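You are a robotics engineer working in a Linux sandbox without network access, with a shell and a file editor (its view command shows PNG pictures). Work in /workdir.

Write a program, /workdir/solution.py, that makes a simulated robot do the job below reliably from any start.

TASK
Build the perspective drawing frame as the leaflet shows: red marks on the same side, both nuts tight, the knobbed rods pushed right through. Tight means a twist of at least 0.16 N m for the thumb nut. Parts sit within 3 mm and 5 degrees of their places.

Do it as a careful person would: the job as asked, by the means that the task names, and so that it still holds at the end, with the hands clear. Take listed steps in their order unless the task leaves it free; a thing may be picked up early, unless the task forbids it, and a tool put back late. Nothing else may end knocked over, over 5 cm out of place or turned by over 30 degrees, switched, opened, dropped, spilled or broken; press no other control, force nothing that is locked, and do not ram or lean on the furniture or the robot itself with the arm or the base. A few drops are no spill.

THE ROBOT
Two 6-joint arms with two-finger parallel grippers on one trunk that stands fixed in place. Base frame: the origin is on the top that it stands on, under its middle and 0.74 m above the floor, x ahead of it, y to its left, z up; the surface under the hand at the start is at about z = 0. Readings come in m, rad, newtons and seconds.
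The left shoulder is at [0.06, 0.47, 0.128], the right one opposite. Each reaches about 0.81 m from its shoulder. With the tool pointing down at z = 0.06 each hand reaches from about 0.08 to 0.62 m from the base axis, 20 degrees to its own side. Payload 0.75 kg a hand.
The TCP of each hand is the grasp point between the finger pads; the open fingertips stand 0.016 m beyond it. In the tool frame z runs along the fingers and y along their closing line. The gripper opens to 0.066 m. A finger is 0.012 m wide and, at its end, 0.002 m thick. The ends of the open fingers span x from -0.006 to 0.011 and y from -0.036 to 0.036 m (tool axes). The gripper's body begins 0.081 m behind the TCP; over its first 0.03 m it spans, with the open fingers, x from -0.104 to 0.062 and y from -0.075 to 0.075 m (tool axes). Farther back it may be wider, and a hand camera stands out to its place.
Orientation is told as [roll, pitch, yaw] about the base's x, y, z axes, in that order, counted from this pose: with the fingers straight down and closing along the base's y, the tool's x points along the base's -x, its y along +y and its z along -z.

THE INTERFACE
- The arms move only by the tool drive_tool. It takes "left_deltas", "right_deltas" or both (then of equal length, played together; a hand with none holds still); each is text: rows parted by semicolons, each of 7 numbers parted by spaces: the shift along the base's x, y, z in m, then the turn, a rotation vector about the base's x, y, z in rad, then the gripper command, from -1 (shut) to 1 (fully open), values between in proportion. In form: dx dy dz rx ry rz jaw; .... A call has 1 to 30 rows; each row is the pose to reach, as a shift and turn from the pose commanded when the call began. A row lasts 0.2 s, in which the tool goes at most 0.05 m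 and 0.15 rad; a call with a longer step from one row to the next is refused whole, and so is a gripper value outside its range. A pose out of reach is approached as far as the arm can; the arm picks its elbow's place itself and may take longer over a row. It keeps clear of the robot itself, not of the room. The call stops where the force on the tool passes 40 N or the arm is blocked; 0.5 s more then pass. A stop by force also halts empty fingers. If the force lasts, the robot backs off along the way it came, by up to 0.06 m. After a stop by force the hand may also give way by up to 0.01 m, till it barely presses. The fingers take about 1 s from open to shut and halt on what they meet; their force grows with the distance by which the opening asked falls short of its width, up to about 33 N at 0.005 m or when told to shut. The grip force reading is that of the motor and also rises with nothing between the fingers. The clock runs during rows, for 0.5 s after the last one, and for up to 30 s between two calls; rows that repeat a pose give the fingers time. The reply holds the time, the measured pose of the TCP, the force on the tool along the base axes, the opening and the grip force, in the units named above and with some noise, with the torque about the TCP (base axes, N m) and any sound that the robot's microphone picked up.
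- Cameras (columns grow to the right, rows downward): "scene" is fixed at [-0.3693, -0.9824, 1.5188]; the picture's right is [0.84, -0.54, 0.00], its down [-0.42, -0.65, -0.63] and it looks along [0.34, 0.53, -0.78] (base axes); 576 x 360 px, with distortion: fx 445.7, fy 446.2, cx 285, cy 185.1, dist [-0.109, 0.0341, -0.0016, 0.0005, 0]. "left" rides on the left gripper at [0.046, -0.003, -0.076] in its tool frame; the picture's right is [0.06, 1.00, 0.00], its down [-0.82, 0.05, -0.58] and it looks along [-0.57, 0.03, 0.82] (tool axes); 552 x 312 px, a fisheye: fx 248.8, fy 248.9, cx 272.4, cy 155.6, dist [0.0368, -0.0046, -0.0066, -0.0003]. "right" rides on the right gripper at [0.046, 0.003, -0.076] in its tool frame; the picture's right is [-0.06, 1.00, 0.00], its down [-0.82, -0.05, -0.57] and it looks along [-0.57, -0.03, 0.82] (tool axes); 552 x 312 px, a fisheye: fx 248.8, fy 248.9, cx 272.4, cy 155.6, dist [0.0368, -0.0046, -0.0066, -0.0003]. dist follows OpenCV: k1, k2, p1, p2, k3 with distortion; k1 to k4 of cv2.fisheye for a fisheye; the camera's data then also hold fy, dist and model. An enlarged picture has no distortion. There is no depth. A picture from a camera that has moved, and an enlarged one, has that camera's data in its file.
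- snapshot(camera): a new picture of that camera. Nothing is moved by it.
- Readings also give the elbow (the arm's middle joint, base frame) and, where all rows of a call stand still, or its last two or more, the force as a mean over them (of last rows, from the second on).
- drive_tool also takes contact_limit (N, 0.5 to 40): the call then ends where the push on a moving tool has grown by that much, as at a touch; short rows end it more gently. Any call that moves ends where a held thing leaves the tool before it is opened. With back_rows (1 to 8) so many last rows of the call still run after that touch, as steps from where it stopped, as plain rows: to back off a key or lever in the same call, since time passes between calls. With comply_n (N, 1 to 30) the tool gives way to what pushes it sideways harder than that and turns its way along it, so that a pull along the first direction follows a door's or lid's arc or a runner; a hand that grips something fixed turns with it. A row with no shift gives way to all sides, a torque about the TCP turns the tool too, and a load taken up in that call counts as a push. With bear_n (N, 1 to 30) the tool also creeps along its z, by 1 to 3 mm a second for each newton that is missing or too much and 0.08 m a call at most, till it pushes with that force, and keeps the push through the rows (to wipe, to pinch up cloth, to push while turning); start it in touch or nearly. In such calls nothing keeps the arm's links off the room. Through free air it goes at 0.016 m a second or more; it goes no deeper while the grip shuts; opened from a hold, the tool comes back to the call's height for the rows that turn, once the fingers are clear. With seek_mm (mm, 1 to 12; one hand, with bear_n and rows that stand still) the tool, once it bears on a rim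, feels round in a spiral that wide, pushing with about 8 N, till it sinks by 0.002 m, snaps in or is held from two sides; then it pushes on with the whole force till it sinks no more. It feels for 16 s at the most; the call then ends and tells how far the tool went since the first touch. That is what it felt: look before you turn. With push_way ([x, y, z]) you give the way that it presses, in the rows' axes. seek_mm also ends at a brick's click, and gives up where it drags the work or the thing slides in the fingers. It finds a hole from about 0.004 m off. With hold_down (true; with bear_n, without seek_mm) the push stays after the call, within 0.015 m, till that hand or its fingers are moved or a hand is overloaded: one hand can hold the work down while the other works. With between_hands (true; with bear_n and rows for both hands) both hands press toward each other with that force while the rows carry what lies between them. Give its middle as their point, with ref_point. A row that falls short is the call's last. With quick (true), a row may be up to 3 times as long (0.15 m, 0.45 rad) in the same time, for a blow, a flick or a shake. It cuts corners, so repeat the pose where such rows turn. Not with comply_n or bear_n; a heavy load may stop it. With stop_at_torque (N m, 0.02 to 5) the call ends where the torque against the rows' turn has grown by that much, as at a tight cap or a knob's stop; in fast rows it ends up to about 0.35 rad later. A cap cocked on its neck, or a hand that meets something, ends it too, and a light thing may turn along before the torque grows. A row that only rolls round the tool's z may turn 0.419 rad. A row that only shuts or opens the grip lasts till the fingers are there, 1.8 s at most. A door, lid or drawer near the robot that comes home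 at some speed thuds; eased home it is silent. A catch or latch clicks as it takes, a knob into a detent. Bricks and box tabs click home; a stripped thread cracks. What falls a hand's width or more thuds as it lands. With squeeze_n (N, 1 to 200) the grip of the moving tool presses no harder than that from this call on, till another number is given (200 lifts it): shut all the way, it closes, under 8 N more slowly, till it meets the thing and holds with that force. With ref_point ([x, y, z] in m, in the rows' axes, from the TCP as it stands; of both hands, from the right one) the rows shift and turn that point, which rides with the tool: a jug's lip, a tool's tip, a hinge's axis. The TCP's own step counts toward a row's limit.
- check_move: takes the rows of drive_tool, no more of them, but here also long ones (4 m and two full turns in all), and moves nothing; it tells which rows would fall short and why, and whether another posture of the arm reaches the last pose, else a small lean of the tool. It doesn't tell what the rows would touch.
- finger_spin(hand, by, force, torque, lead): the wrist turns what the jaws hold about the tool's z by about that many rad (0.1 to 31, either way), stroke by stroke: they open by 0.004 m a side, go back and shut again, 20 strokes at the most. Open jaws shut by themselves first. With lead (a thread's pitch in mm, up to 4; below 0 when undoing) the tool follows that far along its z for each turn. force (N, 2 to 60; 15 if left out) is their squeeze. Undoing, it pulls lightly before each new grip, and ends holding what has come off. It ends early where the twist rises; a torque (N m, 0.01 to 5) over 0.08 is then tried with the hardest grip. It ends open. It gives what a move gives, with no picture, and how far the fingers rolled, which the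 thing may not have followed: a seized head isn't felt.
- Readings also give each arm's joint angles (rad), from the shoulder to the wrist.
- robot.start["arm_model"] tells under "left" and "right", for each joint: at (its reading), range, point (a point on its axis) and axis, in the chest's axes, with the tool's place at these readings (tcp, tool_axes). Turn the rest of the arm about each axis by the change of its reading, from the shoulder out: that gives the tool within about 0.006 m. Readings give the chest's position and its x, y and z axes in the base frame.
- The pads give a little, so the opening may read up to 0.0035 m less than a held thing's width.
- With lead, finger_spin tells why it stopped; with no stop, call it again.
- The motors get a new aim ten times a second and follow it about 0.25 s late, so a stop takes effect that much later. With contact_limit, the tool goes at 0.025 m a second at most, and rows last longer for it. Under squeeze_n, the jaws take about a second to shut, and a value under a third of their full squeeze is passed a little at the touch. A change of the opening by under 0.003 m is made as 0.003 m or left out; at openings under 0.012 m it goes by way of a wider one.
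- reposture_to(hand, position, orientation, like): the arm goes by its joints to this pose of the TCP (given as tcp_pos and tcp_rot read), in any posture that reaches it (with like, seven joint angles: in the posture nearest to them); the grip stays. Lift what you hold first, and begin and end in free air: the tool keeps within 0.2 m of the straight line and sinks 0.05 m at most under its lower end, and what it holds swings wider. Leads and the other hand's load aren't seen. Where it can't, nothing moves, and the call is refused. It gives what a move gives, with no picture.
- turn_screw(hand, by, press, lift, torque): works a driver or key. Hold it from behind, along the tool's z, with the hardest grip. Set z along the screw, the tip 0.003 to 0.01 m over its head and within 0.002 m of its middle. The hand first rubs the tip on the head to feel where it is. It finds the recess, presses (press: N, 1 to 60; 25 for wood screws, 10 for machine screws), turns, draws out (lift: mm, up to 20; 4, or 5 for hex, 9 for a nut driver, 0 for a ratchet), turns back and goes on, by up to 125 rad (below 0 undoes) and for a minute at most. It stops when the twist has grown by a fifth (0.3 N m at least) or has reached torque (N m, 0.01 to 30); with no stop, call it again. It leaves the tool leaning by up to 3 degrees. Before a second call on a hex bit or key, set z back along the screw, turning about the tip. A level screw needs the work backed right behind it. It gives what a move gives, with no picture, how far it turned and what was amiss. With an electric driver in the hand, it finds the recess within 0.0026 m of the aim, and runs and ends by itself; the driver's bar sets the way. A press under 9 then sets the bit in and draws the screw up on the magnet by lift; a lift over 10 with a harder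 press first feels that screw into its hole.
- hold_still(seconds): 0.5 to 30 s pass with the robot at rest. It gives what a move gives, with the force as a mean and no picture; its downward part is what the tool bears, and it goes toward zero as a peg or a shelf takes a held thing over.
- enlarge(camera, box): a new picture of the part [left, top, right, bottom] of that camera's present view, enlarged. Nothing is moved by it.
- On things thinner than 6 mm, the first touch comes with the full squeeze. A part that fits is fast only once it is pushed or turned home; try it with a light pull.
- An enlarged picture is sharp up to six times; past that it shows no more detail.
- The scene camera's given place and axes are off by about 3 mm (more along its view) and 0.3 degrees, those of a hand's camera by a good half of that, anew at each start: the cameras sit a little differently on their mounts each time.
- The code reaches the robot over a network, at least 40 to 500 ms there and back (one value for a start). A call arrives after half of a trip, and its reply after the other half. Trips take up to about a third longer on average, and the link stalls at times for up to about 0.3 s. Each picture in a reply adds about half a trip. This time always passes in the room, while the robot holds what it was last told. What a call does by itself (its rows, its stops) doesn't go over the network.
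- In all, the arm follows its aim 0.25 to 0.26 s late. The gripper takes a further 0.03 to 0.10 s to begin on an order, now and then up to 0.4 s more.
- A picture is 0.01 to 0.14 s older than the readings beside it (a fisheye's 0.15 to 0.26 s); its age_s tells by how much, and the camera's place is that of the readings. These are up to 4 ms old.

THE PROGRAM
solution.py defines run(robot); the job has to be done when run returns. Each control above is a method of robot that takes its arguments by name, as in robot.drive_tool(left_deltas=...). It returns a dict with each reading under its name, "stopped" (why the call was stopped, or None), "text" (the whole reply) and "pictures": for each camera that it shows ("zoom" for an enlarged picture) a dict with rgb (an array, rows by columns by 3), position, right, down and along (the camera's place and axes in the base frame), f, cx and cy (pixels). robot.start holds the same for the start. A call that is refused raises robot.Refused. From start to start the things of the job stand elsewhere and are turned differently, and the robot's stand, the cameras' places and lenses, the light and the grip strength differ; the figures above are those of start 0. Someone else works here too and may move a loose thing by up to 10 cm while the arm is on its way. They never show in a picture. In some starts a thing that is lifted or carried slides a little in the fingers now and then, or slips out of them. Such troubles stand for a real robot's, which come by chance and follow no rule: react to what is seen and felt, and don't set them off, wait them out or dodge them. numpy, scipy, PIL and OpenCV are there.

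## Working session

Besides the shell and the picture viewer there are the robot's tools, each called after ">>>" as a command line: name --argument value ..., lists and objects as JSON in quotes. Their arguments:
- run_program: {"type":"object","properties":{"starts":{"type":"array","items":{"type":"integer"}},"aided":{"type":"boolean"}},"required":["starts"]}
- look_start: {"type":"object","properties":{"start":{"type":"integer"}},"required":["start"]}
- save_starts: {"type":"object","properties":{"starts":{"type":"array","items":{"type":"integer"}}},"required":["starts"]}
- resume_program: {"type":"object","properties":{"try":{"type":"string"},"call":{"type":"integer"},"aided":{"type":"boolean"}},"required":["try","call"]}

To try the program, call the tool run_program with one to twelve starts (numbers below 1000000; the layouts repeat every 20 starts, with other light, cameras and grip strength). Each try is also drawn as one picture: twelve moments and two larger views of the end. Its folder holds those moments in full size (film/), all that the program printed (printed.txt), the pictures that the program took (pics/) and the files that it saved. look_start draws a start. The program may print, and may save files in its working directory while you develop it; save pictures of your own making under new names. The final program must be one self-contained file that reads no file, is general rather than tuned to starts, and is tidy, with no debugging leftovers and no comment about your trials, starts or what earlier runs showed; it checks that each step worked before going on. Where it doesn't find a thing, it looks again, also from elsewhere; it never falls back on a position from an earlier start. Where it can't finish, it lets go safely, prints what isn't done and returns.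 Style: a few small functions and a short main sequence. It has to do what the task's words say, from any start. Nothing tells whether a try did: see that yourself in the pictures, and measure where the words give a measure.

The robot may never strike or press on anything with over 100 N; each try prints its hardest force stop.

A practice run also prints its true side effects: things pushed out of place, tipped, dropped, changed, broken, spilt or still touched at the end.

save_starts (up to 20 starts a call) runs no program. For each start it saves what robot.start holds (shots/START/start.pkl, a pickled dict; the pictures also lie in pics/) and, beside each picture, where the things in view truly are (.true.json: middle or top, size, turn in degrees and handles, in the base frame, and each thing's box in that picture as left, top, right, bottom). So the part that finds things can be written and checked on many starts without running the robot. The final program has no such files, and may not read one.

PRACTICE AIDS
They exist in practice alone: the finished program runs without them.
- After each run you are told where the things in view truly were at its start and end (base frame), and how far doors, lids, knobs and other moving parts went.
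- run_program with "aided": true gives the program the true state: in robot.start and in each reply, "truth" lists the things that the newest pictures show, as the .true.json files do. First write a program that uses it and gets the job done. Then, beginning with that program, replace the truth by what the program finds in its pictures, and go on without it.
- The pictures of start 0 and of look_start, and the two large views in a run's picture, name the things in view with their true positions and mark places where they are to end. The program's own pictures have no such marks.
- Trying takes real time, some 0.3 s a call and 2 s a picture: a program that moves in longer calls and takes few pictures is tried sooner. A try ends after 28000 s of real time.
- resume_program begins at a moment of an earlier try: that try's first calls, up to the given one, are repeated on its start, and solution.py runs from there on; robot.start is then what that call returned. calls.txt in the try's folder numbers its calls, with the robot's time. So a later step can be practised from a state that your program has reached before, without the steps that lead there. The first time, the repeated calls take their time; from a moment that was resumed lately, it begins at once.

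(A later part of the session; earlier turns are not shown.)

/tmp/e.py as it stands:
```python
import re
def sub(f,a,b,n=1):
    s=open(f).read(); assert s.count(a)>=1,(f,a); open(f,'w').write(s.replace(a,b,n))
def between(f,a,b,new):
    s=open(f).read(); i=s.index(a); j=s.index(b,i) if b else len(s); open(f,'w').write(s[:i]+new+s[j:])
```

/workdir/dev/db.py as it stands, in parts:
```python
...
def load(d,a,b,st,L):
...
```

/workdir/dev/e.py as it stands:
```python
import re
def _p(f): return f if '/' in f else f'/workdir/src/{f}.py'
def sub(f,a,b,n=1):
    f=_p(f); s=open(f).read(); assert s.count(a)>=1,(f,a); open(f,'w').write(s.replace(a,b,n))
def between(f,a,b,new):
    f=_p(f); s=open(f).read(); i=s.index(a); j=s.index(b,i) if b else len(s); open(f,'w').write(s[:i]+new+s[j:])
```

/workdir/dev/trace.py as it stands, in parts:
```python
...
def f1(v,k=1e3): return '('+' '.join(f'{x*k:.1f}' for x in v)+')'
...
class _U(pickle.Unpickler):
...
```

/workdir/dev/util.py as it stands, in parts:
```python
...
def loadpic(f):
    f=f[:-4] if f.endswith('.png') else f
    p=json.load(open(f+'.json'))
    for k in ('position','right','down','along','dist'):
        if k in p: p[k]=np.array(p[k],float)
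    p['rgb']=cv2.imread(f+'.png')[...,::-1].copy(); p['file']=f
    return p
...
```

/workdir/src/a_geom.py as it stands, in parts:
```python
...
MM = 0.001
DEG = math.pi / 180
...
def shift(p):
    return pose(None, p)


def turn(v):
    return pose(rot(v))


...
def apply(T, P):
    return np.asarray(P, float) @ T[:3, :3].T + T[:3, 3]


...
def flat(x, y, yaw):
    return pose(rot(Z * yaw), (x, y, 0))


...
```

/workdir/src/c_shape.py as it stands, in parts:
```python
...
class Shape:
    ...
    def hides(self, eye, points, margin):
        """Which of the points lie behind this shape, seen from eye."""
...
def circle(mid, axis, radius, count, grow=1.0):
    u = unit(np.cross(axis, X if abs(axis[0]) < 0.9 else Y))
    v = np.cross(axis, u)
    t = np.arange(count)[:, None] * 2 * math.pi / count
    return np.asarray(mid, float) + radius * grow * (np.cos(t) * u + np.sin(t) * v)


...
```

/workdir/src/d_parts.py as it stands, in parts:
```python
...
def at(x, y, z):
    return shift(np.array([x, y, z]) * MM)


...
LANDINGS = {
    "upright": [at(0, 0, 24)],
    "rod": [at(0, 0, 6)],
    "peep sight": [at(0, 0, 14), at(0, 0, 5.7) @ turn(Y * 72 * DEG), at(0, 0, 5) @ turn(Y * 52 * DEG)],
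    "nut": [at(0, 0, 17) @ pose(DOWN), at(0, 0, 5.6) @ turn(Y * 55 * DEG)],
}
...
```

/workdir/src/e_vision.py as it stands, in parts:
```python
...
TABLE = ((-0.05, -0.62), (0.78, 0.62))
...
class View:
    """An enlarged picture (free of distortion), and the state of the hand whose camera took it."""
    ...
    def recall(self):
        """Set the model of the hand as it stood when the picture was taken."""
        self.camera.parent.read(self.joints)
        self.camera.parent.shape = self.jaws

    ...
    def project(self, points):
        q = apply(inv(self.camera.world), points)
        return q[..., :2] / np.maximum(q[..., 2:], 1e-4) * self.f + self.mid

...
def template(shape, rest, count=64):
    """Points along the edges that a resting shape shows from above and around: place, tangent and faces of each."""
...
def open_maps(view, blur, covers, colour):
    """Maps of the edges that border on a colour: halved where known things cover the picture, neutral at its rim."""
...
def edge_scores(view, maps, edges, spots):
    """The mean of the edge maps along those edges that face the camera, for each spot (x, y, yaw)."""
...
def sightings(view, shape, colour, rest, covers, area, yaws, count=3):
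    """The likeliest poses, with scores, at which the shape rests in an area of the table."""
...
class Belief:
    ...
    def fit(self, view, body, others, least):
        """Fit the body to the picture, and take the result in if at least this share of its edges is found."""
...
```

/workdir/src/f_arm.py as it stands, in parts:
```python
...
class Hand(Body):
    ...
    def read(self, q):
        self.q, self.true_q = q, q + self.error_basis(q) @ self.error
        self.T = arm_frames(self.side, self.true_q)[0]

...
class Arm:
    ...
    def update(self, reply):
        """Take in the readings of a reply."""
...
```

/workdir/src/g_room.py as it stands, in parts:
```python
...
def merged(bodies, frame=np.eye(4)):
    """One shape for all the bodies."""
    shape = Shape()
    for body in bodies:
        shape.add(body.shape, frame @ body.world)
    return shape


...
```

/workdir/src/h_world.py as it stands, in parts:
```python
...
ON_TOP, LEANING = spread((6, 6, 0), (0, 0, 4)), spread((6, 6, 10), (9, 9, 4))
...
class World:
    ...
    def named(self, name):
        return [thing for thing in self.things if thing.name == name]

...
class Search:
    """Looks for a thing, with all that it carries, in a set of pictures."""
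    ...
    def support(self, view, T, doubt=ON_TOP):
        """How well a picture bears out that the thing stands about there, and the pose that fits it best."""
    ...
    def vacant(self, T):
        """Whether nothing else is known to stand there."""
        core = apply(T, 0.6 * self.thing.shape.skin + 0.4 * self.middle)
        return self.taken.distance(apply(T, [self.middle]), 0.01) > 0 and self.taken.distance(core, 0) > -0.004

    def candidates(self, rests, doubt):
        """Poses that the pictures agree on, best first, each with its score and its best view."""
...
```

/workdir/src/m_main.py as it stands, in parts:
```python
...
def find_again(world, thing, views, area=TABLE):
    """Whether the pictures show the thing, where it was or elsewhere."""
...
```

```bash
cd /workdir; for f in dev/fr5.py dev/fr.py dev/util.py; do echo "#### $f"; cat $f | cut -c1-260 | head -42; done; python3 - <<'EOF'
import pickle
L=pickle.load(open('/workdir/runs/052_start452/log.pkl','rb'))
for i in range(868,925):
    for t in L[i][2].get('truth') or []:
        if 'peep' in t['name']: print(i,L[i][0],{k:t[k] for k in t if k!='name'}); break
EOF
```

```text
#### dev/fr5.py
"""joint errors at the ends of free moves"""
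import sys,pickle,glob,re,numpy as np
src=''.join(open(f).read() for f in sorted(glob.glob('/workdir/src/[a-f]_*.py'))); exec(src)
D=[]
for run,d in enumerate(sorted(glob.glob('/workdir/runs/03[34]_*'))):
    L=pickle.load(open(d+'/log.pkl','rb')); free={int(m.group(1)) for m in re.finditer(r'^\[(\d+) \d+s\]\s+[lr] n\d+ to .* sag\([^)]*\) *$',open(d+'/trace.txt').read(),re.M)}
    aim={}; hist={s:[] for s in SIDE}
    for k,(n,kw,r) in enumerate(L):
        if n=='reposture_to': aim[kw['hand']]=pose(Rotation.from_euler('xyz',kw['orientation']).as_matrix()@DOWN,kw['position']); hist[kw['hand']]=[]
        if n=='drive_tool':
            s='left' if 'left_deltas' in kw else 'right'
            rows=np.array([list(map(float,x.split()))[:6] for x in kw[s+'_deltas'].split(';')])
            P=[moved(aim[s],x) for x in rows]; aim[s]=P[-1]; hist[s]+=[joint_angles(s,T) for T in P]
            if k in free:
                H=np.array(hist[s][-60:]); q=read_joints(r,s); st=np.diff(H,axis=0); run_=np.zeros(6)
                for x in st:
                    x=x*(np.abs(x)>3e-4); run_=np.where(x*run_<0,x,run_+x)
                D.append(np.r_[run,s=='right',k,q,q-H[-1],run_,levers(s,q),r[s+'_opening']])
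np.save('/tmp/fr5.npy',np.array(D)); print(len(D))
#### dev/fr.py
from base import *
import pickle
def moves(run):
    L=pickle.load(open(run+'/log.pkl','rb')); aim={s:read_pose(L[0][2],s) for s in SIDE}; q={s:read_joints(L[0][2],s) for s in SIDE}; ok={s:True for s in SIDE}
    pushes={int(l[1:].split()[0]) for l in open(run+'/trace.txt') if l.startswith('[') and ' push' in l}
    for k,(n,kw,d) in enumerate(L[1:],1):
        if n=='finger_spin': ok[kw['hand']]=False
        if n!='drive_tool': continue
        s='left' if 'left_deltas' in kw else 'right'
        rows=np.array([[float(x) for x in r.split()] for r in kw[s+'_deltas'].split(';')])
        c=np.array([joint_angles(s,aim[s])]+[joint_angles(s,moved(aim[s],r[:6])) for r in rows]); aim[s]=moved(aim[s],rows[-1,:6])
        if d['stopped']: ok[s]=False
        q1=read_joints(d,s)
        if ok[s] and k not in pushes and len(rows)>1 and len(rows)<30: yield k,s,c,q[s],q1,d
        q[s]=q1
def table(run):
    out=[]
    for k,s,c,q0,q1,d in moves(glob.glob(f'/workdir/runs/{run}*')[0]):
        T,P,A=arm_frames(s,q1); load=(np.cross(apply(T,-0.1*Z)-P,-Z)*A).sum(1); load[0]=np.hypot(*(T[:2,3]-P[0,:2])); load[5]=q1[5]
        for j in range(6):
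            dc=np.diff(c[:,j]); big=np.flatnonzero(np.abs(dc)>3e-4)
            if len(big) and abs(q1[j]-q0[j])>1.5e-3: out.append((k,SIDE[s],j,np.sign(dc[big[-1]]),load[j],(c[-1,j]-q1[j])*1e3,abs(q1[j]-q0[j])*1e3))
    return np.array(out)
if __name__=='__main__':
    ims=[]
    for run in sys.argv[1:]:
        t=table(run)
        for j in range(6):
            ims.append(scatter([(t[m,4],t[m,5],c) for sd,w,c in ((-1,1,(0,0,255)),(-1,-1,(255,0,0)),(1,1,(0,170,255)),(1,-1,(200,200,0))) for m in [(t[:,1]==sd)&(t[:,2]==j)&(t[:,3]==w)]],f'q{j+1}'))
    grid(ims,'/workdir/v/a.png',6)
#### dev/util.py
import json,cv2,numpy as np,glob,pickle,os
def loadpic(f):
    f=f[:-4] if f.endswith('.png') else f
    p=json.load(open(f+'.json'))
    for k in ('position','right','down','along','dist'):
        if k in p: p[k]=np.array(p[k],float)
    p['rgb']=cv2.imread(f+'.png')[...,::-1].copy(); p['file']=f
    return p
def ray(p,u,v):
    return p['along']+p['right']*(u-p['cx'])/p['f']+p['down']*(v-p['cy'])/p['f']
def onz(p,u,v,z):
    d=ray(p,u,v); return p['position']+d*(z-p['position'][2])/d[2]
868 drive_tool {'centre': [0.166, 0.098, 0.039], 'size': [0.036, 0.005, 0.058], 'yaw': -101.0, 'tilt': 73, 'foot_top_z': [0.013, 0.064]}
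869 drive_tool {'centre': [0.166, 0.098, 0.039], 'size': [0.036, 0.005, 0.058], 'yaw': -101.0, 'tilt': 73, 'foot_top_z': [0.013, 0.064]}
870 enlarge {'centre': [0.166, 0.098, 0.039], 'size': [0.036, 0.005, 0.058], 'yaw': -101.0, 'tilt': 73, 'foot_top_z': [0.013, 0.064]}
871 drive_tool {'centre': [0.166, 0.098, 0.039], 'size': [0.036, 0.005, 0.058], 'yaw': -101.0, 'tilt': 73, 'foot_top_z': [0.013, 0.064]}
872 drive_tool {'centre': [0.166, 0.098, 0.039], 'size': [0.036, 0.005, 0.058], 'yaw': -101.0, 'tilt': 73, 'foot_top_z': [0.013, 0.064]}
873 drive_tool {'centre': [0.166, 0.098, 0.039], 'size': [0.036, 0.005, 0.058], 'yaw': -101.0, 'tilt': 73, 'foot_top_z': [0.013, 0.064]}
874 enlarge {'centre': [0.166, 0.098, 0.039], 'size': [0.036, 0.005, 0.058], 'yaw': -101.0, 'tilt': 73, 'foot_top_z': [0.013, 0.064]}
875 drive_tool {'centre': [0.166, 0.098, 0.039], 'size': [0.036, 0.005, 0.058], 'yaw': -101.0, 'tilt': 73, 'foot_top_z': [0.013, 0.064]}
876 enlarge {'centre': [0.166, 0.098, 0.039], 'size': [0.036, 0.005, 0.058], 'yaw': -101.0, 'tilt': 73, 'foot_top_z': [0.013, 0.064]}
877 enlarge {'centre': [0.166, 0.098, 0.039], 'size': [0.036, 0.005, 0.058], 'yaw': -101.0, 'tilt': 73, 'foot_top_z': [0.013, 0.064]}
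878 enlarge {'centre': [0.166, 0.098, 0.039], 'size': [0.036, 0.005, 0.058], 'yaw': -101.0, 'tilt': 73, 'foot_top_z': [0.013, 0.064]}
879 drive_tool {'centre': [0.166, 0.098, 0.039], 'size': [0.036, 0.005, 0.058], 'yaw': -101.0, 'tilt': 73, 'foot_top_z': [0.013, 0.064]}
880 enlarge {'centre': [0.166, 0.098, 0.039], 'size': [0.036, 0.005, 0.058], 'yaw': -101.0, 'tilt': 73, 'foot_top_z': [0.013, 0.064]}
881 drive_tool {'centre': [0.166, 0.098, 0.039], 'size': [0.036, 0.005, 0.058], 'yaw': -101.0, 'tilt': 73, 'foot_top_z': [0.013, 0.064]}
882 enlarge {'centre': [0.166, 0.098, 0.039], 'size': [0.036, 0.005, 0.058], 'yaw': -101.0, 'tilt': 73, 'foot_top_z': [0.013, 0.064]}
883 drive_tool {'centre': [0.166, 0.098, 0.039], 'size': [0.036, 0.005, 0.058], 'yaw': -101.0, 'tilt': 73, 'foot_top_z': [0.013, 0.064]}
884 enlarge {'centre': [0.166, 0.098, 0.039], 'size': [0.036, 0.005, 0.058], 'yaw': -101.0, 'tilt': 73, 'foot_top_z': [0.013, 0.064]}
885 drive_tool {'centre': [0.166, 0.098, 0.039], 'size': [0.036, 0.005, 0.058], 'yaw': -101.0, 'tilt': 73, 'foot_top_z': [0.013, 0.064]}
886 drive_tool {'centre': [0.166, 0.098, 0.039], 'size': [0.036, 0.005, 0.058], 'yaw': -101.0, 'tilt': 73, 'foot_top_z': [0.013, 0.064]}
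887 enlarge {'centre': [0.166, 0.098, 0.039], 'size': [0.036, 0.005, 0.058], 'yaw': -101.0, 'tilt': 73, 'foot_top_z': [0.013, 0.064]}
888 drive_tool {'centre': [0.166, 0.098, 0.039], 'size': [0.036, 0.005, 0.058], 'yaw': -101.0, 'tilt': 73, 'foot_top_z': [0.013, 0.064]}
889 enlarge {'centre': [0.166, 0.098, 0.039], 'size': [0.036, 0.005, 0.058], 'yaw': -101.0, 'tilt': 73, 'foot_top_z': [0.013, 0.064]}
890 enlarge {'centre': [0.166, 0.098, 0.039], 'size': [0.036, 0.005, 0.058], 'yaw': -101.0, 'tilt': 73, 'foot_top_z': [0.013, 0.064]}
891 enlarge {'centre': [0.166, 0.098, 0.039], 'size': [0.036, 0.005, 0.058], 'yaw': -101.0, 'tilt': 73, 'foot_top_z': [0.013, 0.064]}
892 drive_tool {'centre': [0.166, 0.098, 0.039], 'size': [0.036, 0.005, 0.058], 'yaw': -101.0, 'tilt': 73, 'foot_top_z': [0.013, 0.064]}
893 enlarge {'centre': [0.166, 0.098, 0.039], 'size': [0.036, 0.005, 0.058], 'yaw': -101.0, 'tilt': 73, 'foot_top_z': [0.013, 0.064]}
894 drive_tool {'centre': [0.166, 0.098, 0.039], 'size': [0.036, 0.005, 0.058], 'yaw': -101.0, 'tilt': 73, 'foot_top_z': [0.013, 0.064]}
895 enlarge {'centre': [0.166, 0.098, 0.039], 'size': [0.036, 0.005, 0.058], 'yaw': -101.0, 'tilt': 73, 'foot_top_z': [0.013, 0.064]}
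896 drive_tool {'centre': [0.166, 0.098, 0.039], 'size': [0.036, 0.005, 0.058], 'yaw': -101.0, 'tilt': 73, 'foot_top_z': [0.013, 0.064]}
897 enlarge {'centre': [0.166, 0.098, 0.039], 'size': [0.036, 0.005, 0.058], 'yaw': -101.0, 'tilt': 73, 'foot_top_z': [0.013, 0.064]}
898 drive_tool {'centre': [0.166, 0.098, 0.039], 'size': [0.036, 0.005, 0.058], 'yaw': -101.0, 'tilt': 73, 'foot_top_z': [0.013, 0.064]}
899 drive_tool {'centre': [0.166, 0.098, 0.039], 'size': [0.036, 0.005, 0.058], 'yaw': -101.0, 'tilt': 73, 'foot_top_z': [0.013, 0.064]}
900 enlarge {'centre': [0.166, 0.098, 0.039], 'size': [0.036, 0.005, 0.058], 'yaw': -101.0, 'tilt': 73, 'foot_top_z': [0.013, 0.064]}
901 drive_tool {'centre': [0.166, 0.098, 0.039], 'size': [0.036, 0.005, 0.058], 'yaw': -101.0, 'tilt': 73, 'foot_top_z': [0.013, 0.064]}
902 enlarge {'centre': [0.166, 0.098, 0.039], 'size': [0.036, 0.005, 0.058], 'yaw': -101.0, 'tilt': 73, 'foot_top_z': [0.013, 0.064]}
903 enlarge {'centre': [0.166, 0.098, 0.039], 'size': [0.036, 0.005, 0.058], 'yaw': -101.0, 'tilt': 73, 'foot_top_z': [0.013, 0.064]}
904 enlarge {'centre': [0.166, 0.098, 0.039], 'size': [0.036, 0.005, 0.058], 'yaw': -101.0, 'tilt': 73, 'foot_top_z': [0.013, 0.064]}
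905 drive_tool {'centre': [0.166, 0.098, 0.039], 'size': [0.036, 0.005, 0.058], 'yaw': -101.0, 'tilt': 73, 'foot_top_z': [0.013, 0.064]}
906 enlarge {'centre': [0.166, 0.098, 0.039], 'size': [0.036, 0.005, 0.058], 'yaw': -101.0, 'tilt': 73, 'foot_top_z': [0.013, 0.064]}
907 drive_tool {'centre': [0.166, 0.098, 0.039], 'size': [0.036, 0.005, 0.058], 'yaw': -101.0, 'tilt': 73, 'foot_top_z': [0.013, 0.064]}
908 enlarge {'centre': [0.166, 0.098, 0.039], 'size': [0.036, 0.005, 0.058], 'yaw': -101.0, 'tilt': 73, 'foot_top_z': [0.013, 0.064]}
909 drive_tool {'centre': [0.166, 0.098, 0.039], 'size': [0.036, 0.005, 0.058], 'yaw': -101.0, 'tilt': 73, 'foot_top_z': [0.013, 0.064]}
910 enlarge {'centre': [0.166, 0.098, 0.039], 'size': [0.036, 0.005, 0.058], 'yaw': -101.0, 'tilt': 73, 'foot_top_z': [0.013, 0.064]}
911 drive_tool {'centre': [0.166, 0.098, 0.039], 'size': [0.036, 0.005, 0.058], 'yaw': -101.0, 'tilt': 73, 'foot_top_z': [0.013, 0.064]}
912 drive_tool {'centre': [0.166, 0.098, 0.039], 'size': [0.036, 0.005, 0.058], 'yaw': -101.0, 'tilt': 73, 'foot_top_z': [0.013, 0.064]}
913 enlarge {'centre': [0.166, 0.098, 0.039], 'size': [0.036, 0.005, 0.058], 'yaw': -101.0, 'tilt': 73, 'foot_top_z': [0.013, 0.064]}
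914 drive_tool {'centre': [0.166, 0.098, 0.039], 'size': [0.036, 0.005, 0.058], 'yaw': -101.0, 'tilt': 73, 'foot_top_z': [0.013, 0.064]}
915 enlarge {'centre': [0.166, 0.098, 0.039], 'size': [0.036, 0.005, 0.058], 'yaw': -101.0, 'tilt': 73, 'foot_top_z': [0.013, 0.064]}
916 enlarge {'centre': [0.166, 0.098, 0.039], 'size': [0.036, 0.005, 0.058], 'yaw': -101.0, 'tilt': 73, 'foot_top_z': [0.013, 0.064]}
917 enlarge {'centre': [0.166, 0.098, 0.039], 'size': [0.036, 0.005, 0.058], 'yaw': -101.0, 'tilt': 73, 'foot_top_z': [0.013, 0.064]}
918 drive_tool {'centre': [0.166, 0.098, 0.039], 'size': [0.036, 0.005, 0.058], 'yaw': -101.0, 'tilt': 73, 'foot_top_z': [0.013, 0.064]}
919 enlarge {'centre': [0.166, 0.098, 0.039], 'size': [0.036, 0.005, 0.058], 'yaw': -101.0, 'tilt': 73, 'foot_top_z': [0.013, 0.064]}
920 drive_tool {'centre': [0.166, 0.098, 0.039], 'size': [0.036, 0.005, 0.058], 'yaw': -101.0, 'tilt': 73, 'foot_top_z': [0.013, 0.064]}
921 enlarge {'centre': [0.166, 0.098, 0.039], 'size': [0.036, 0.005, 0.058], 'yaw': -101.0, 'tilt': 73, 'foot_top_z': [0.013, 0.064]}
922 drive_tool {'centre': [0.166, 0.098, 0.039], 'size': [0.036, 0.005, 0.058], 'yaw': -101.0, 'tilt': 73, 'foot_top_z': [0.013, 0.064]}
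923 enlarge {'centre': [0.166, 0.098, 0.039], 'size': [0.036, 0.005, 0.058], 'yaw': -101.0, 'tilt': 73, 'foot_top_z': [0.013, 0.064]}
924 drive_tool {'centre': [0.166, 0.098, 0.039], 'size': [0.036, 0.005, 0.058], 'yaw': -101.0, 'tilt': 73, 'foot_top_z': [0.013, 0.064]}
```

```bash
cd /workdir; cat > dev/ff.py <<'EOF'
"""offline search for a fallen part: ff.py run state first last name"""
import sys,glob,os,time,pickle
sys.path.insert(0,'/workdir/dev'); os.chdir('/tmp')
from util import loadpic
exec(''.join(open(f).read() for f in sorted(glob.glob('/workdir/src/[a-y]_*.py')))+open('/workdir/dev/log.py').read()+open('/workdir/dev/trace.py').read())
run_,state,first,last,name=sys.argv[1:6]; d=glob.glob(f'/workdir/runs/{run_}*')[0]
LG=pickle.load(open(d+'/log.pkl','rb'))
class Fake: log=[0]; last=start=LG[int(state)][2]
ST['L']=Fake
w,_,_=_U(io.BytesIO(zlib.decompress(base64.b64decode(open(f'{d}/state{int(state):04d}.b64').read())))).load()
part=next((a.held for a in w.arms if a.held),None) or w.named(name)[0]
for a in w.arms: a.held=None
part.T,part.parent=at(0,0,-500),None
views=[]
for k in range(int(state)+1,int(last)+1):
    n,kw,r=LG[k]
    if 'left_tcp_pos' in r and n!='enlarge':
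        for a in w.arms: a.update(r)
    if n=='enlarge' and k>=int(first):
        a=w.arms[kw['camera']=='right']; v=View(loadpic(f'{d}/pics/{k:03d}_zoom'),a.camera); v.call=k; views.append(v); w.fit(v,a.hand,0.7)
for t in w.things:
    if t.parent is None and t is not part: find_again(w,t,views) if not t.kind.holds else None
truth=[t for t in LG[int(last)][2].get('truth') or [] if name.split()[0] in t['name']]; print(truth)
EOF
ls runs/052_start452/pics | grep -E "^(87|88|89)" | grep png | tr '\n' ' '
cat > /tmp/t.py <<'EOF'
import sys; sys.argv=['','052_start452','804','874','897','peep sight']; exec(open('/workdir/dev/ff.py').read())
for tops in ([0,37],[0,25,37],[25]):
    rests=[shift(Z*top*MM)@rest for rest in part.kind.rests+LANDINGS.get(part.name,[]) for top in tops]
    t=time.process_time(); s=Search(w,part,views); c=s.candidates(rests,LEANING); print(tops,[(round(f[0]),f[1].call,f1(f[2][:3,3])) for f in c[:4]],round(time.process_time()-t))
T=flat(0.166,0.098,-101*DEG)
for yaw in (-101,79):
    R=flat(0,0,yaw*DEG)@at(0,0,30.7)@turn(Y*72*DEG); T=shift((np.array([.166,.098,0])-apply(R,29*MM*Z))*(1,1,0))@R
    print(yaw,[(v.call,round(s.support(v,T,LEANING)[0],1)) for v in views], s.vacant(T))
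EOF
python3 /tmp/t.py
```

```text
872_zoom.png 876_zoom.png 879_zoom.png 882_zoom.png 884_zoom.png 887_zoom.png 890_zoom.png 893_zoom.png 896_zoom.png 898_zoom.png Traceback (most recent call last):
  File "/tmp/t.py", line 1, in <module>
    import sys; sys.argv=['','052_start452','804','874','897','peep sight']; exec(open('/workdir/dev/ff.py').read())
                                                                             ~~~~^^^^^^^^^^^^^^^^^^^^^^^^^^^^^^^^^^^
  File "<string>", line 20, in <module>
  File "/workdir/dev/util.py", line 4, in loadpic
    p=json.load(open(f+'.json'))
                ~~~~^^^^^^^^^^^
FileNotFoundError: [Errno 2] No such file or directory: '/workdir/runs/052_start452/pics/874_zoom.json'
```

```bash
cd /workdir; python3 - <<'EOF'
import glob,pickle,json,numpy as np
d='/workdir/runs/052_start452'; L=pickle.load(open(d+'/log.pkl','rb'))
P=sorted(glob.glob(d+'/pics/*zoom.json'),key=lambda f:int(f.split('/')[-1].split('_')[0])); E=[k for k,l in enumerate(L) if l[0]=='enlarge']
print(len(P),len(E),P[-1])
for f,k in list(zip(P,E))[::60]: print(f[-14:],k,json.load(open(f))['position'],L[k][2]['pictures']['zoom']['position'])
EOF
```

```text
327 327 /workdir/runs/052_start452/pics/1163_zoom.json
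/009_zoom.json 7 [0.1018, 0.2931, 0.3671] [0.1018 0.2931 0.3671]
/232_zoom.json 196 [0.2703, 0.0185, 0.2408] [0.2703 0.0185 0.2408]
/481_zoom.json 431 [0.5576, -0.3144, 0.1523] [ 0.5576 -0.3144  0.1523]
/845_zoom.json 786 [0.1514, 0.0728, 0.1898] [0.1514 0.0728 0.1898]
/995_zoom.json 932 [0.1566, 0.1236, 0.3689] [0.1566 0.1236 0.3689]
1114_zoom.json 1049 [0.1584, 0.1307, 0.3794] [0.1584 0.1307 0.3794]
```

```bash
cd /workdir; python3 - <<'EOF'
exec(open('/workdir/dev/e.py').read())
sub('/workdir/dev/ff.py',"views=[]\n","views=[]; FILE=dict(zip([k for k,l in enumerate(LG) if l[0]=='enlarge'],sorted(glob.glob(d+'/pics/*zoom.png'),key=lambda f:int(f.split('/')[-1].split('_')[0]))))\n")
sub('/workdir/dev/ff.py',"f'{d}/pics/{k:03d}_zoom'","FILE[k]")
EOF
python3 /tmp/t.py
```

```text
[{'name': 'peep sight', 'centre': [0.166, 0.098, 0.039], 'size': [0.036, 0.005, 0.058], 'yaw': -101.0, 'tilt': 73, 'foot_top_z': [0.013, 0.064]}]
[0, 37] [] 54
[0, 25, 37] [] 82
[25] [] 28
-101 [(874, np.float64(6.7)), (876, np.float64(9.4)), (877, -0.0), (878, -0.0), (880, -0.0), (882, -0.0), (884, -0.0), (887, -0.0), (889, np.float64(6.7)), (890, np.float64(6.1)), (891, -0.0), (893, -0.0), (895, -0.0), (897, -0.0)] True
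79 [(874, np.float64(-1.9)), (876, np.float64(9.5)), (877, -0.0), (878, -0.0), (880, -0.0), (882, -0.0), (884, -0.0), (887, -0.0), (889, np.float64(-1.2)), (890, np.float64(-1.8)), (891, -0.0), (893, -0.0), (895, -0.0), (897, -0.0)] True
```

```bash
cd /workdir; sed -n '/^def edge_scores/,/^def sightings/p' src/e_vision.py; cat > /tmp/t.py <<'EOF'
import sys; sys.argv=['','052_start452','804','874','897','peep sight']; exec(open('/workdir/dev/ff.py').read())
s=Search(w,part,views); rest=at(0,0,30.7)@turn(Y*72*DEG)
R=flat(0,0,-101*DEG)@rest; T=shift((np.array([.166,.098,0])-apply(R,29*MM*Z))*(1,1,0))@R
ims=[]
for v in views:
    if v.call not in (874,876,889,890): continue
    sc,Tf=s.support(v,T,LEANING); v.recall(); covers=merged(s.known+[v.camera.parent]); edges=template(s.shape,rest)
    spot=np.array([[*T[:2,3],-101*DEG]])+np.random.default_rng(0).normal(size=(3000,3))*(0.004,0.004,0.05)
    sp=sightings(v,s.shape,s.colour,rest,covers,TABLE,(0,2*math.pi))
    print(v.call,'true',[round(edge_scores(v,open_maps(v,b,covers,s.colour),edges,spot).max(),2) for b in (8,5,3)],'found',[(round(a,2),f1(b[:2,3])) for a,b in sp],f1(T[:2,3]), 'hidden',covers.hides(v.eye,np.array([[*T[:2,3],0.027]]),0))
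    im=v.rgb.copy(); c=v.project(apply(Tf,29*MM*Z)).astype(int); print(v.tone[c[1],c[0]])
    for a,b in sp: cv2.circle(im,tuple(map(int,v.project(apply(b,29*MM*Z)))),12,(255,0,0),1)
    cv2.circle(im,tuple(map(int,c)),40,(0,255,0),1); ims.append(cv2.resize(im,(500,500)))
cv2.imwrite('/tmp/m.png',np.hstack(ims)[...,::-1])
EOF
python3 /tmp/t.py
```

```text
def edge_scores(view, maps, edges, spots):
    """The mean of the edge maps along those edges that face the camera, for each spot (x, y, yaw)."""
    back, scores = inv(view.camera.world), []
    for part in np.array_split(spots, len(spots) // 1000 + 1):
        c, s, none = np.cos(part[:, 2]), np.sin(part[:, 2]), np.zeros(len(part))
        R = back[:3, :3] @ np.array([[c, -s, none], [s, c, none], [none, none, none + 1]]).transpose(2, 0, 1)
        q, tangent, *faces = (R.astype(np.float32) @ vectors for vectors in edges.transpose(1, 2, 0).astype(np.float32))
        q += apply(back, part * (1, 1, 0))[:, :, None]
        xy = q[:, :2] / np.maximum(q[:, 2:], 0.01)
        along = tangent[:, :2] - xy * tangent[:, 2:]
        u, v = (np.clip((xy[:, k] * view.f + view.mid[k]) / 2, 0, maps.shape[2 - k] - 1).astype(np.int32)
                for k in (0, 1))
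        slant = np.round(np.arctan2(-along[:, 0], along[:, 1]) * (8 / math.pi)).astype(np.int32) & 7
        weight = np.hypot(along[:, 0], along[:, 1]) * (np.minimum(*((q * face).sum(1) for face in faces)) < 0)
        scores.append((maps[slant, v, u] * weight).sum(1) / (weight.sum(1) + 1))
    return np.concatenate(scores)


def sightings(view, shape, colour, rest, covers, area, yaws, count=3):
[{'name': 'peep sight', 'centre': [0.166, 0.098, 0.039], 'size': [0.036, 0.005, 0.058], 'yaw': -101.0, 'tilt': 73, 'foot_top_z': [0.013, 0.064]}]
874 true [np.float32(0.21), np.float32(0.18), np.float32(0.14)] found [(np.float32(0.51), '(365.1 113.7)'), (np.float32(0.51), '(410.8 77.8)'), (np.float32(0.5), '(392.6 93.5)')] (171.3 125.1) hidden [False]
[4.  0.3 0.1]
876 true [np.float32(0.22), np.float32(0.19), np.float32(0.17)] found [(np.float32(0.48), '(31.0 30.2)'), (np.float32(0.44), '(-17.1 31.4)'), (np.float32(0.44), '(-11.6 33.0)')] (171.3 125.1) hidden [False]
[4.3 0.3 0.1]
889 true [np.float32(0.39), np.float32(0.31), np.float32(0.25)] found [(np.float32(0.59), '(485.5 -145.9)'), (np.float32(0.55), '(440.5 -146.5)'), (np.float32(0.54), '(410.8 -144.3)')] (171.3 125.1) hidden [False]
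[4.2 0.2 0. ]
890 true [np.float32(0.38), np.float32(0.3), np.float32(0.23)] found [(np.float32(0.73), '(561.4 519.9)'), (np.float32(0.72), '(570.1 532.9)'), (np.float32(0.72), '(582.7 554.5)')] (171.3 125.1) hidden [False]
[4.2 0.2 0. ]
```

View /tmp/m.png

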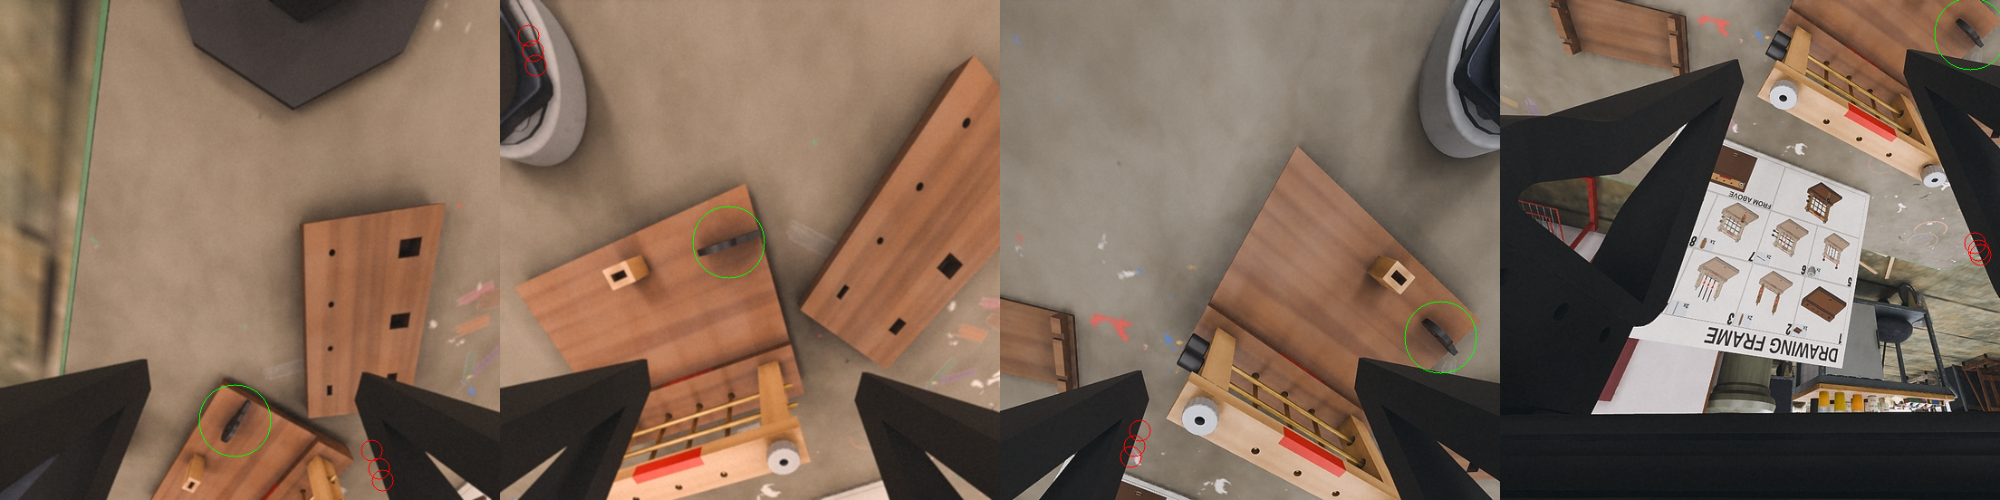

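```bash
cd /workdir; ls -t dev/db*.py; for f in dev/db9.py dev/db.py dev/par.sh dev/dd.sh; do echo "#### $f"; cat $f | cut -c1-300; done; grep -l " DROP " runs/*/trace.txt | cut -d/ -f2 | tr '\n' ' '; nproc
```

```text
dev/db9.py
dev/db1.py
dev/db8.py
dev/db7.py
dev/db6.py
dev/db2.py
dev/db5.py
dev/db4.py
dev/db3.py
dev/db.py
#### dev/db9.py
"""does stays() see a part that fell into its seat?  run:state:first:last"""
exec(open('/workdir/dev/db.py').read())
for a in sys.argv[1:]:
    run,st,i,j=a.split(':'); d=glob.glob(f'/workdir/runs/{run}*')[0]; L=pickle.load(open(d+'/log.pkl','rb'))
    w,views=load(d,int(i),int(j),int(st),L); name,seat,*_=list(steps(w))[sum(t.built for t in w.things)]
    for v in views:
        for t in w.things:
            if not t.kind.holds: w.fit(v,t,0.7)
    part=[t for t in w.named(name) if not t.built][0]; part.parent,part.T=seat.parent,seat.pose@shift(Z*THREAD*(name=='nut')); w.belief.reset(part,spread(2,2))
    s=Search(w,part,views); print(a,name,[round(s.support(v,part.world)[0]) for v in views],s.stays(),f1(part.T[:3,3]-seat.pose[:3,3]))
#### dev/db.py
"""offline bench for dropped parts: db.py pattern [names]"""
import sys,os,glob,json,types,time,pickle,io,zlib,base64,numpy as np,cv2
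sys.path.insert(0,'/workdir/dev'); from dr import drops,KEY
os.makedirs(f'/tmp/db{os.getpid()}',exist_ok=True); os.chdir(f'/tmp/db{os.getpid()}')
exec(compile(''.join(open(f).read() for f in sorted(glob.glob('/workdir/src/[a-y]_*.py'))+['/workdir/dev/log.py','/workdir/dev/trace.py']),'sol','exec'))
Belief.fit=_bfit; NOTES=[]
def note(*a): NOTES.append(' '.join(map(str,a)))
def load(d,a,b,st,L):
    ST['L']=types.SimpleNamespace(start=L[st][2],log=L,last=L[st][2])
    w,_,_=_U(io.BytesIO(zlib.decompress(base64.b64decode(open(f'{d}/state{st:04d}.b64').read())))).load(); views=[]
    P=dict(zip([k for k,x in enumerate(L) if x[0]=='enlarge'],sorted(glob.glob(d+'/pics/*_zoom.png'),key=lambda f:int(os.path.basename(f).split('_')[0]))))
    for k in range(a,b):
        n,kw,r=L[k]
        if n=='enlarge':
            arm=[x for x in w.arms if x.side==kw['camera']][0]; arm.hand.read(read_joints([x[2] for x in L[:k+1] if 'left_tcp_pos' in x[2]][-1],arm.side)); arm.hand.shape=hand_shape(0)
            v=View({**r['pictures']['zoom'],'rgb':cv2.imread(P[k])[...,::-1].copy()},arm.camera); v.call=k; views.append(v)
    w.now(); return w,views
def cases(pat,names):
    for d,name,p,t,a,b,st,L in drops(pat):
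        if names and name not in names: continue
        T={tuple(t['centre']):t for n,kw,r in L[a:b] for t in r.get('truth') or [] if KEY[name] in t['name']}
        w,views=load(d,a,b,st,L); part=w.in_work
        mid=lambda T,s=part.shape:apply(T,(s.skin.min(0)+s.skin.max(0))/2)
        loose=[t for t in T.values() if not any(o is not part and o.name==name and norm(mid(o.world)-t['centre'])<0.012 for o in w.things)]
        yield d,name,w,views,part,loose,mid
def learn(d,w,part):
    L=ST['L'].log; a=[k for k,x in enumerate(L) if x[0]=='enlarge']; P=sorted(glob.glob(d+'/pics/*_zoom.png'),key=lambda f:int(os.path.basename(f).split('_')[0])); best=(-9,None)
    for t in w.things: t.colour=None
    for k,f in list(zip(a,P))[:14]:
        arm=[x for x in w.arms if x.side==L[k][1]['camera']][0]; arm.hand.read(read_joints([x[2] for x in L[:k+1] if 'left_tcp_pos' in x[2]][-1],arm.side)); arm.hand.shape=hand_shape(66)
        v=View({**L[k][2]['pictures']['zoom'],'rgb':cv2.imread(f)[...,::-1].copy()},arm.camera)
        if not v.inside(v.project(part.middle),10): continue
        m=Body('m',part.shape,part.world); fit=Fit(v,m,[m],spread(4,1.5),[arm.hand]).search(); sc=min(fit.seen,60)*(fit.share-0.6)
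        if sc>best[0]: best=(sc,np.median(v.colours(m),0))
    w.now(); part.colour=best[1]; return best[0]
#### dev/par.sh
#!/bin/bash
# par.sh script 'args1' 'args2': two at once
cd /workdir/dev; export OMP_NUM_THREADS=1 OPENBLAS_NUM_THREADS=1
eval timeout ${T:-570} python3 $1 $2 > /tmp/o1 2>&1 &
eval timeout ${T:-570} python3 $1 $3 > /tmp/o2 2>&1; wait; cat /tmp/o1 /tmp/o2
#### dev/dd.sh
#!/bin/bash
# dd.sh RUN: what followed each drop
cd /workdir; for d in runs/$1*; do echo "== $d $(head -2 $d/printed.txt | cut -c1-100)"; grep "DROP\|TROUBLE\|finds\|fetch [a-z]\|put_down (\|Error\|install -> done" $d/trace.txt | awk '/TO DROP/{next} /DROP/{f=1;n=0} /install -> done/{if(f)print $1,"ok"; f=0; next} /dropped \(dev/{next} f&&n<'${N:-
036_start340 036_start341 036_start345 036_start346 036_start349 036_start351 036_start352 036_start353 037_start342 037_start343 037_start344 037_start347 037_start348 037_start354 037_start355 038_start360 038_start361 038_start362 038_start363 038_start364 038_start365 038_start366 038_start367 039_start368 039_start369 039_start370 039_start371 039_start372 039_start373 039_start374 039_start375 040_start384 040_start385 040_start387 040_start389 040_start391 040_start394 2
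```

```bash
cd /workdir; for f in dev/db1.py dev/db8.py; do echo "#### $f"; cat $f | cut -c1-330; done; cd dev; python3 dr.py '0[34][06789]_' 2>&1 | cut -c1-700; ls ../runs/036_start340/pics | wc -l
```

```text
#### dev/db1.py
exec(open('/workdir/dev/db.py').read())
for d,name,w,views,part,loose,mid in cases(sys.argv[1],sys.argv[2:]):
    if not loose: continue
    t0=time.time(); c=np.array(loose[-1]["centre"][:2])+(0.04,-0.03); r=0.12+norm(part.shape.skin,axis=1).max() if 0 else 0.12+np.abs(part.shape.skin).max()/2; s=Search(w,part,views,area=(c-r,c+r)); B=[t for n,kw,r in ST['L'].log[:views[-1].call] for t in r.get('truth') or [] if 'board' in t['name']][-1]
    bias=apply(w.named('board')[0].world,(0,0,0.0185))-B['centre']
    st=s.stays(); C=[] if st else s.candidates([shift(Z*h)@r for r in part.kind.rests+LANDINGS.get(name,[]) for h in (0,37*MM)],LEANING)[:3]
    def err(T):
        t=min(loose,key=lambda t:norm(mid(T)-t['centre'])); e=mid(T)-t['centre']-bias
        return f"({' '.join(f'{x*1e3:.0f}' for x in e)})t{angle(T[:3,2],Z)/DEG:.0f}/{t['tilt']}" if norm(e)<0.03 else 'X'
    if C: s.settle(C[0][2],LEANING,dict.fromkeys([C[0][1]]+views)); s.settle(part.T,LEANING,views)
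    print(d[-3:],name[:4],'stays' if st else '',err(part.world),'<',*[f"{c[0]:.0f}:"+err(c[2]).split(')')[-1].split('/')[0] for c in C],'|',*[f"z{t['centre'][2]*1e3:.0f}t{t['tilt']}" for t in loose[-1:]],f'{time.time()-t0:.0f}s',flush=True)
#### dev/db8.py
"""crops round the true place of fallen parts"""
exec(open('/workdir/dev/db.py').read())
rows=[]
for a in sys.argv[1:]:
  pat,nm,*k=a.split(':')
  for j,(d,name,w,views,part,loose,mid) in enumerate(cases(pat,[{'peep':'peep sight'}.get(nm,nm)])):
    if not loose or k and j!=int(k[0]): continue
    t=loose[-1]; row=[]; print(a,j,t['centre'],t['tilt'],t.get('size'))
    for v in views:
        v.recall(); u=v.project(np.array(t['centre'])); r=70 if nm=='peep' else 130
        im=cv2.getRectSubPix(np.ascontiguousarray(v.rgb[...,::-1]).astype(np.uint8),(2*r,2*r),tuple(map(float,np.clip(u,0,2000))))
        row.append(cv2.resize(im,(190,190),interpolation=cv2.INTER_CUBIC))
    rows.append(np.hstack(row+[np.zeros((190,190,3),np.uint8)]*(6-len(row))))
cv2.imwrite('/workdir/v/a.png',np.vstack(rows))
Traceback (most recent call last):
  File "/workdir/dev/dr.py", line 14, in <module>
    for d,name,p,t,a,b,st,L in drops(sys.argv[1]):
                               ~~~~~^^^^^^^^^^^^^
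  File "/workdir/dev/dr.py", line 5, in drops
    tr=open(d+'/trace.txt').read(); L=pickle.load(open(d+'/log.pkl','rb'))
                                                  ~~~~^^^^^^^^^^^^^^^^^^^
FileNotFoundError: [Errno 2] No such file or directory: '/workdir/runs/038_start361/log.pkl'
454
```

```bash
cd /workdir/dev; sed -i 's/        tr=open(d+/        if not os.path.exists(d+"\/log.pkl"): continue\n        tr=open(d+/; s/^import sys,pickle/import os,sys,pickle/' dr.py; T=560 ./par.sh db1.py "'03[68]_'" "'0[34][790]_'" > /tmp/base.txt; cat /tmp/base.txt | cut -c1-120
```

```text
340 nut  (-3 3 5)t180/180 < 35:t180 13:t1 7:t0 | z34t180 14s
340 nut  (-3 3 6)t180/180 < 35:t178 27:t179 10:t3 | z34t180 14s
340 post  (4 -1 -0)t0/0 < 37:t0 14:X -31:X | z31t0 13s
340 knob  (-4 0 3)t89/88 < 39:t90 15:t89 15:X | z6t88 10s
340 rail  (-1 -0 1)t15/15 < 167:t15 161:t15 159:t11 | z35t15 12s
340 peep  X < -1:X -2:t49 -2:X | z24t133 29s
340 rod  (-2 6 14)t89/90 < 68:X 67:t89 67:t89 | z2t90 12s
340 upri stays (4 -2 0)t0/0 < | z90t0 1s
340 knob  (-3 1 2)t92/91 < 106:t92 46:t89 39:t90 | z5t89 11s
340 rod  (5 -0 1)t91/90 < 68:t91 68:t89 63:X | z17t101 13s
340 upri  (4 -3 4)t0/0 < 102:t0 -3:X -9:X | z198t2 14s
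340 rod  X < 87:X 48:X 42:X | z92t3 15s
341 nut  (-10 -1 9)t14/31 < 4:t2 -7:X -12:X | z43t31 27s
341 nut  (-7 -2 3)t9/31 < 1:t2 -6:t57 | z35t55 21s
341 post  (3 -2 1)t0/0 < 82:t1 -5:X -13:X | z68t0 15s
341 knob  (-3 0 12)t98/97 < 59:t87 58:X 53:X | z22t97 13s
341 rail  (-1 -2 2)t2/0 < 68:t2 22:X 6:X | z8t0 12s
341 peep  (1 1 2)t91/90 < 20:t90 13:X 4:X | z3t90 33s
341 rod  (-2 -2 5)t92/90 < 15:t92 11:X 4:t88 | z32t90 16s
341 upri  (1 -3 1)t89/90 < 87:t89 39:t90 19:X | z11t90 15s
341 knob  (0 10 5)t100/97 < 70:t86 62:t94 58:X | z22t97 11s
341 rod  (3 4 -1)t94/93 < 40:t89 39:t90 34:X | z6t93 11s
341 upri  (-1 2 1)t95/95 < 130:t96 123:t96 5:t95 | z43t95 15s
341 rod  (4 1 -1)t94/93 < 44:t89 39:t90 39:t90 | z6t93 11s
346 nut  (-2 -7 1)t91/90 < 27:t91 | z48t90 15s
346 nut  (-0 -5 0)t91/90 < 28:t91 | z48t90 16s
346 post  (1 2 9)t1/0 < 31:t2 27:t3 -15:X | z42t0 14s
346 knob  (2 -1 3)t89/88 < 124:t93 77:t90 73:t86 | z6t88 16s
346 rail  (1 -2 -2)t1/180 < 108:t1 108:t1 74:X | z8t180 11s
346 peep  (1 1 1)t91/90 < 39:t95 3:X 2:X | z3t90 29s
346 rod  (7 1 -4)t90/90 < 22:t89 16:t88 15:t91 | z2t90 10s
346 upri  (1 -1 2)t92/93 < 54:t91 27:t89 15:t95 | z14t93 12s
346 knob stays (12 -11 -0)t92/90 < | z25t90 1s
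346 rod stays (1 0 0)t3/3 < | z85t3 1s
346 upri  (0 -1 8)t92/90 < 155:t93 135:t89 90:t91 | z36t90 16s
346 rod  X < 71:X 68:X 66:X | z92t4 14s
349 nut  X < | z47t63 21s
342 nut  (-2 -2 -1)t4/0 < 59:t1 -12:t59 | z40t0 10s
342 nut  (-3 3 0)t4/0 < 41:t2 37:t1 | z40t0 8s
342 post  (1 -0 0)t1/0 < 50:t6 | z42t0 7s
342 knob  (-7 1 -5)t96/97 < 69:t88 45:t85 44:t91 | z21t97 9s
342 rail  (1 -3 4)t8/8 < 282:t11 280:t7 278:t7 | z22t8 9s
342 peep  X < | z38t75 12s
342 rod  (1 4 -3)t91/90 < 45:t89 41:X 40:X | z39t90 9s
342 upri  (-3 2 0)t78/77 < 119:t77 114:t80 105:t88 | z28t77 14s
342 knob stays (4 -6 -2)t91/90 < | z25t90 1s
342 rod  (-0 2 -8)t70/72 < 26:t90 24:t87 17:t89 | z26t72 8s
342 upri  (-0 2 1)t77/77 < 55:t79 54:t77 12:t82 | z97t0 12s
342 rod  (-1 2 -3)t103/77 < 67:t91 66:t88 58:t90 | z26t72 8s
343 nut  (0 0 -1)t55/55 < 31:t54 -11:t1 | z10t55 10s
343 nut  (0 -1 0)t4/0 < 58:t1 38:t55 -6:X | z34t0 10s
343 post  (-0 1 0)t0/0 < 80:t1 | z42t0 8s
343 knob  (1 -2 2)t91/90 < 159:t96 153:t95 134:t86 | z18t90 8s
343 rail  (0 1 0)t3/2 < 304:t3 64:t3 35:t1 | z47t2 7s
343 peep  (-2 -1 1)t80/80 < 35:t75 0:X -14:X | z41t80 11s
343 rod  X < 62:X 56:X 36:t87 | z22t105 9s
343 upri  (1 -1 -1)t105/105 < 180:t108 173:t100 165:t98 | z29t105 14s
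343 knob  (2 1 5)t90/88 < 87:t98 82:X 81:X | z6t88 9s
343 rod  (-0 5 1)t88/90 < 64:t88 57:t91 40:X | z2t90 7s
343 upri  (1 -0 0)t90/90 < 103:t91 35:t89 13:t91 | z11t90 10s
343 rod  (-4 -2 -1)t105/105 < 57:t91 48:t91 39:X | z27t90 10s
344 nut  (-1 -1 -3)t179/180 < 45:t180 17:t1 | z9t180 11s
344 nut  (1 -1 -3)t6/0 < 61:t1 | z40t0 11s
344 post  (0 3 -1)t0/0 < 78:t1 -22:t89 | z56t0 10s
344 rail  (-5 -1 -1)t7/7 < 348:t8 348:t9 348:t7 | z36t7 12s
344 peep  (3 -1 -3)t89/90 < 57:t89 | z3t90 11s
344 rod  (1 -0 3)t90/90 < 117:t90 117:t90 80:t93 | z2t90 9s
344 upri  (2 1 -0)t0/0 < 92:t0 | z114t0 12s
344 knob stays (2 -1 1)t92/92 < | z23t88 1s
344 rod  (0 -2 1)t87/87 < 67:t89 60:t89 59:t92 | z37t87 9s
344 upri  (1 -0 0)t92/93 < 138:t93 47:t87 46:t93 | z14t93 10s
344 rod  (4 1 1)t91/90 < 60:t91 60:t88 55:X | z92t3 9s
347 nut  (1 1 -1)t2/0 < 21:t0 17:t89 -3:X | z11t90 11s
347 post  (-2 -0 -1)t0/0 < 92:t0 | z31t0 8s
347 knob stays (1 -4 -3)t90/90 < | z25t90 1s
347 rail  (-1 1 1)t1/0 < 304:t0 51:t0 -1:X | z45t0 6s
347 rod  (-2 -1 1)t93/90 < 34:t91 26:t90 8:X | z2t90 7s
347 upri  (-1 -0 0)t106/106 < 107:t103 86:t101 78:t91 | z29t106 12s
347 knob stays (8 -1 -0)t92/90 < | z25t90 1s
347 rod  (0 3 -3)t89/90 < 31:t90 27:t91 17:X | z2t90 6s
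347 upri stays (-1 1 -0)t0/0 < | z90t0 1s
347 rod  (1 3 -8)t93/90 < 50:t90 46:t90 10:X | z2t90 7s
348 nut  (0 -0 -1)t90/90 < 33:t88 | z11t90 10s
348 nut  (1 2 0)t179/180 < 66:t178 61:t180 | z34t180 10s
348 post  (3 -0 2)t90/90 < 58:t88 51:t92 14:t88 | z36t90 7s
348 knob  (-1 -1 -2)t82/82 < 127:t90 123:t88 119:t90 | z18t82 10s
348 rail  (-1 -1 4)t2/0 < 329:t1 74:t1 | z45t0 6s
348 peep  (5 0 -2)t73/73 < 75:t70 | z51t73 10s
348 rod  (0 1 0)t90/90 < 46:t91 41:t89 25:X | z2t90 7s
348 upri  (-9 -1 -4)t91/90 < 111:t91 53:t90 -0:t89 | z11t90 8s
348 knob  (4 -4 -6)t81/82 < 104:t91 87:t89 73:t91 | z6t88 8s
348 rod  (-3 -10 -10)t77/103 < 63:t85 59:t90 57:t91 | z19t103 8s
348 upri  (2 -1 -1)t0/0 < 174:t0 -20:t2 | z97t0 13s
348 rod  (7 -5 -8)t92/90 < 76:t94 55:t88 53:t88 | z19t103 9s
354 nut  (-0 -1 -2)t179/180 < 46:t180 | z9t180 8s
354 nut  (-3 0 1)t179/180 < 12:t179 -2:t2 -7:X | z9t180 11s
354 post  (9 -6 3)t90/90 < 94:t90 34:t89 -5:X | z8t90 9s
354 knob  (-1 -3 2)t84/84 < 137:t80 127:t94 127:t87 | z14t84 9s
354 rail  (-4 -0 3)t20/159 < 99:t9 91:t9 65:t6 | z19t159 8s
354 peep  (3 1 8)t54/50 < 20:t54 | z47t50 11s
```

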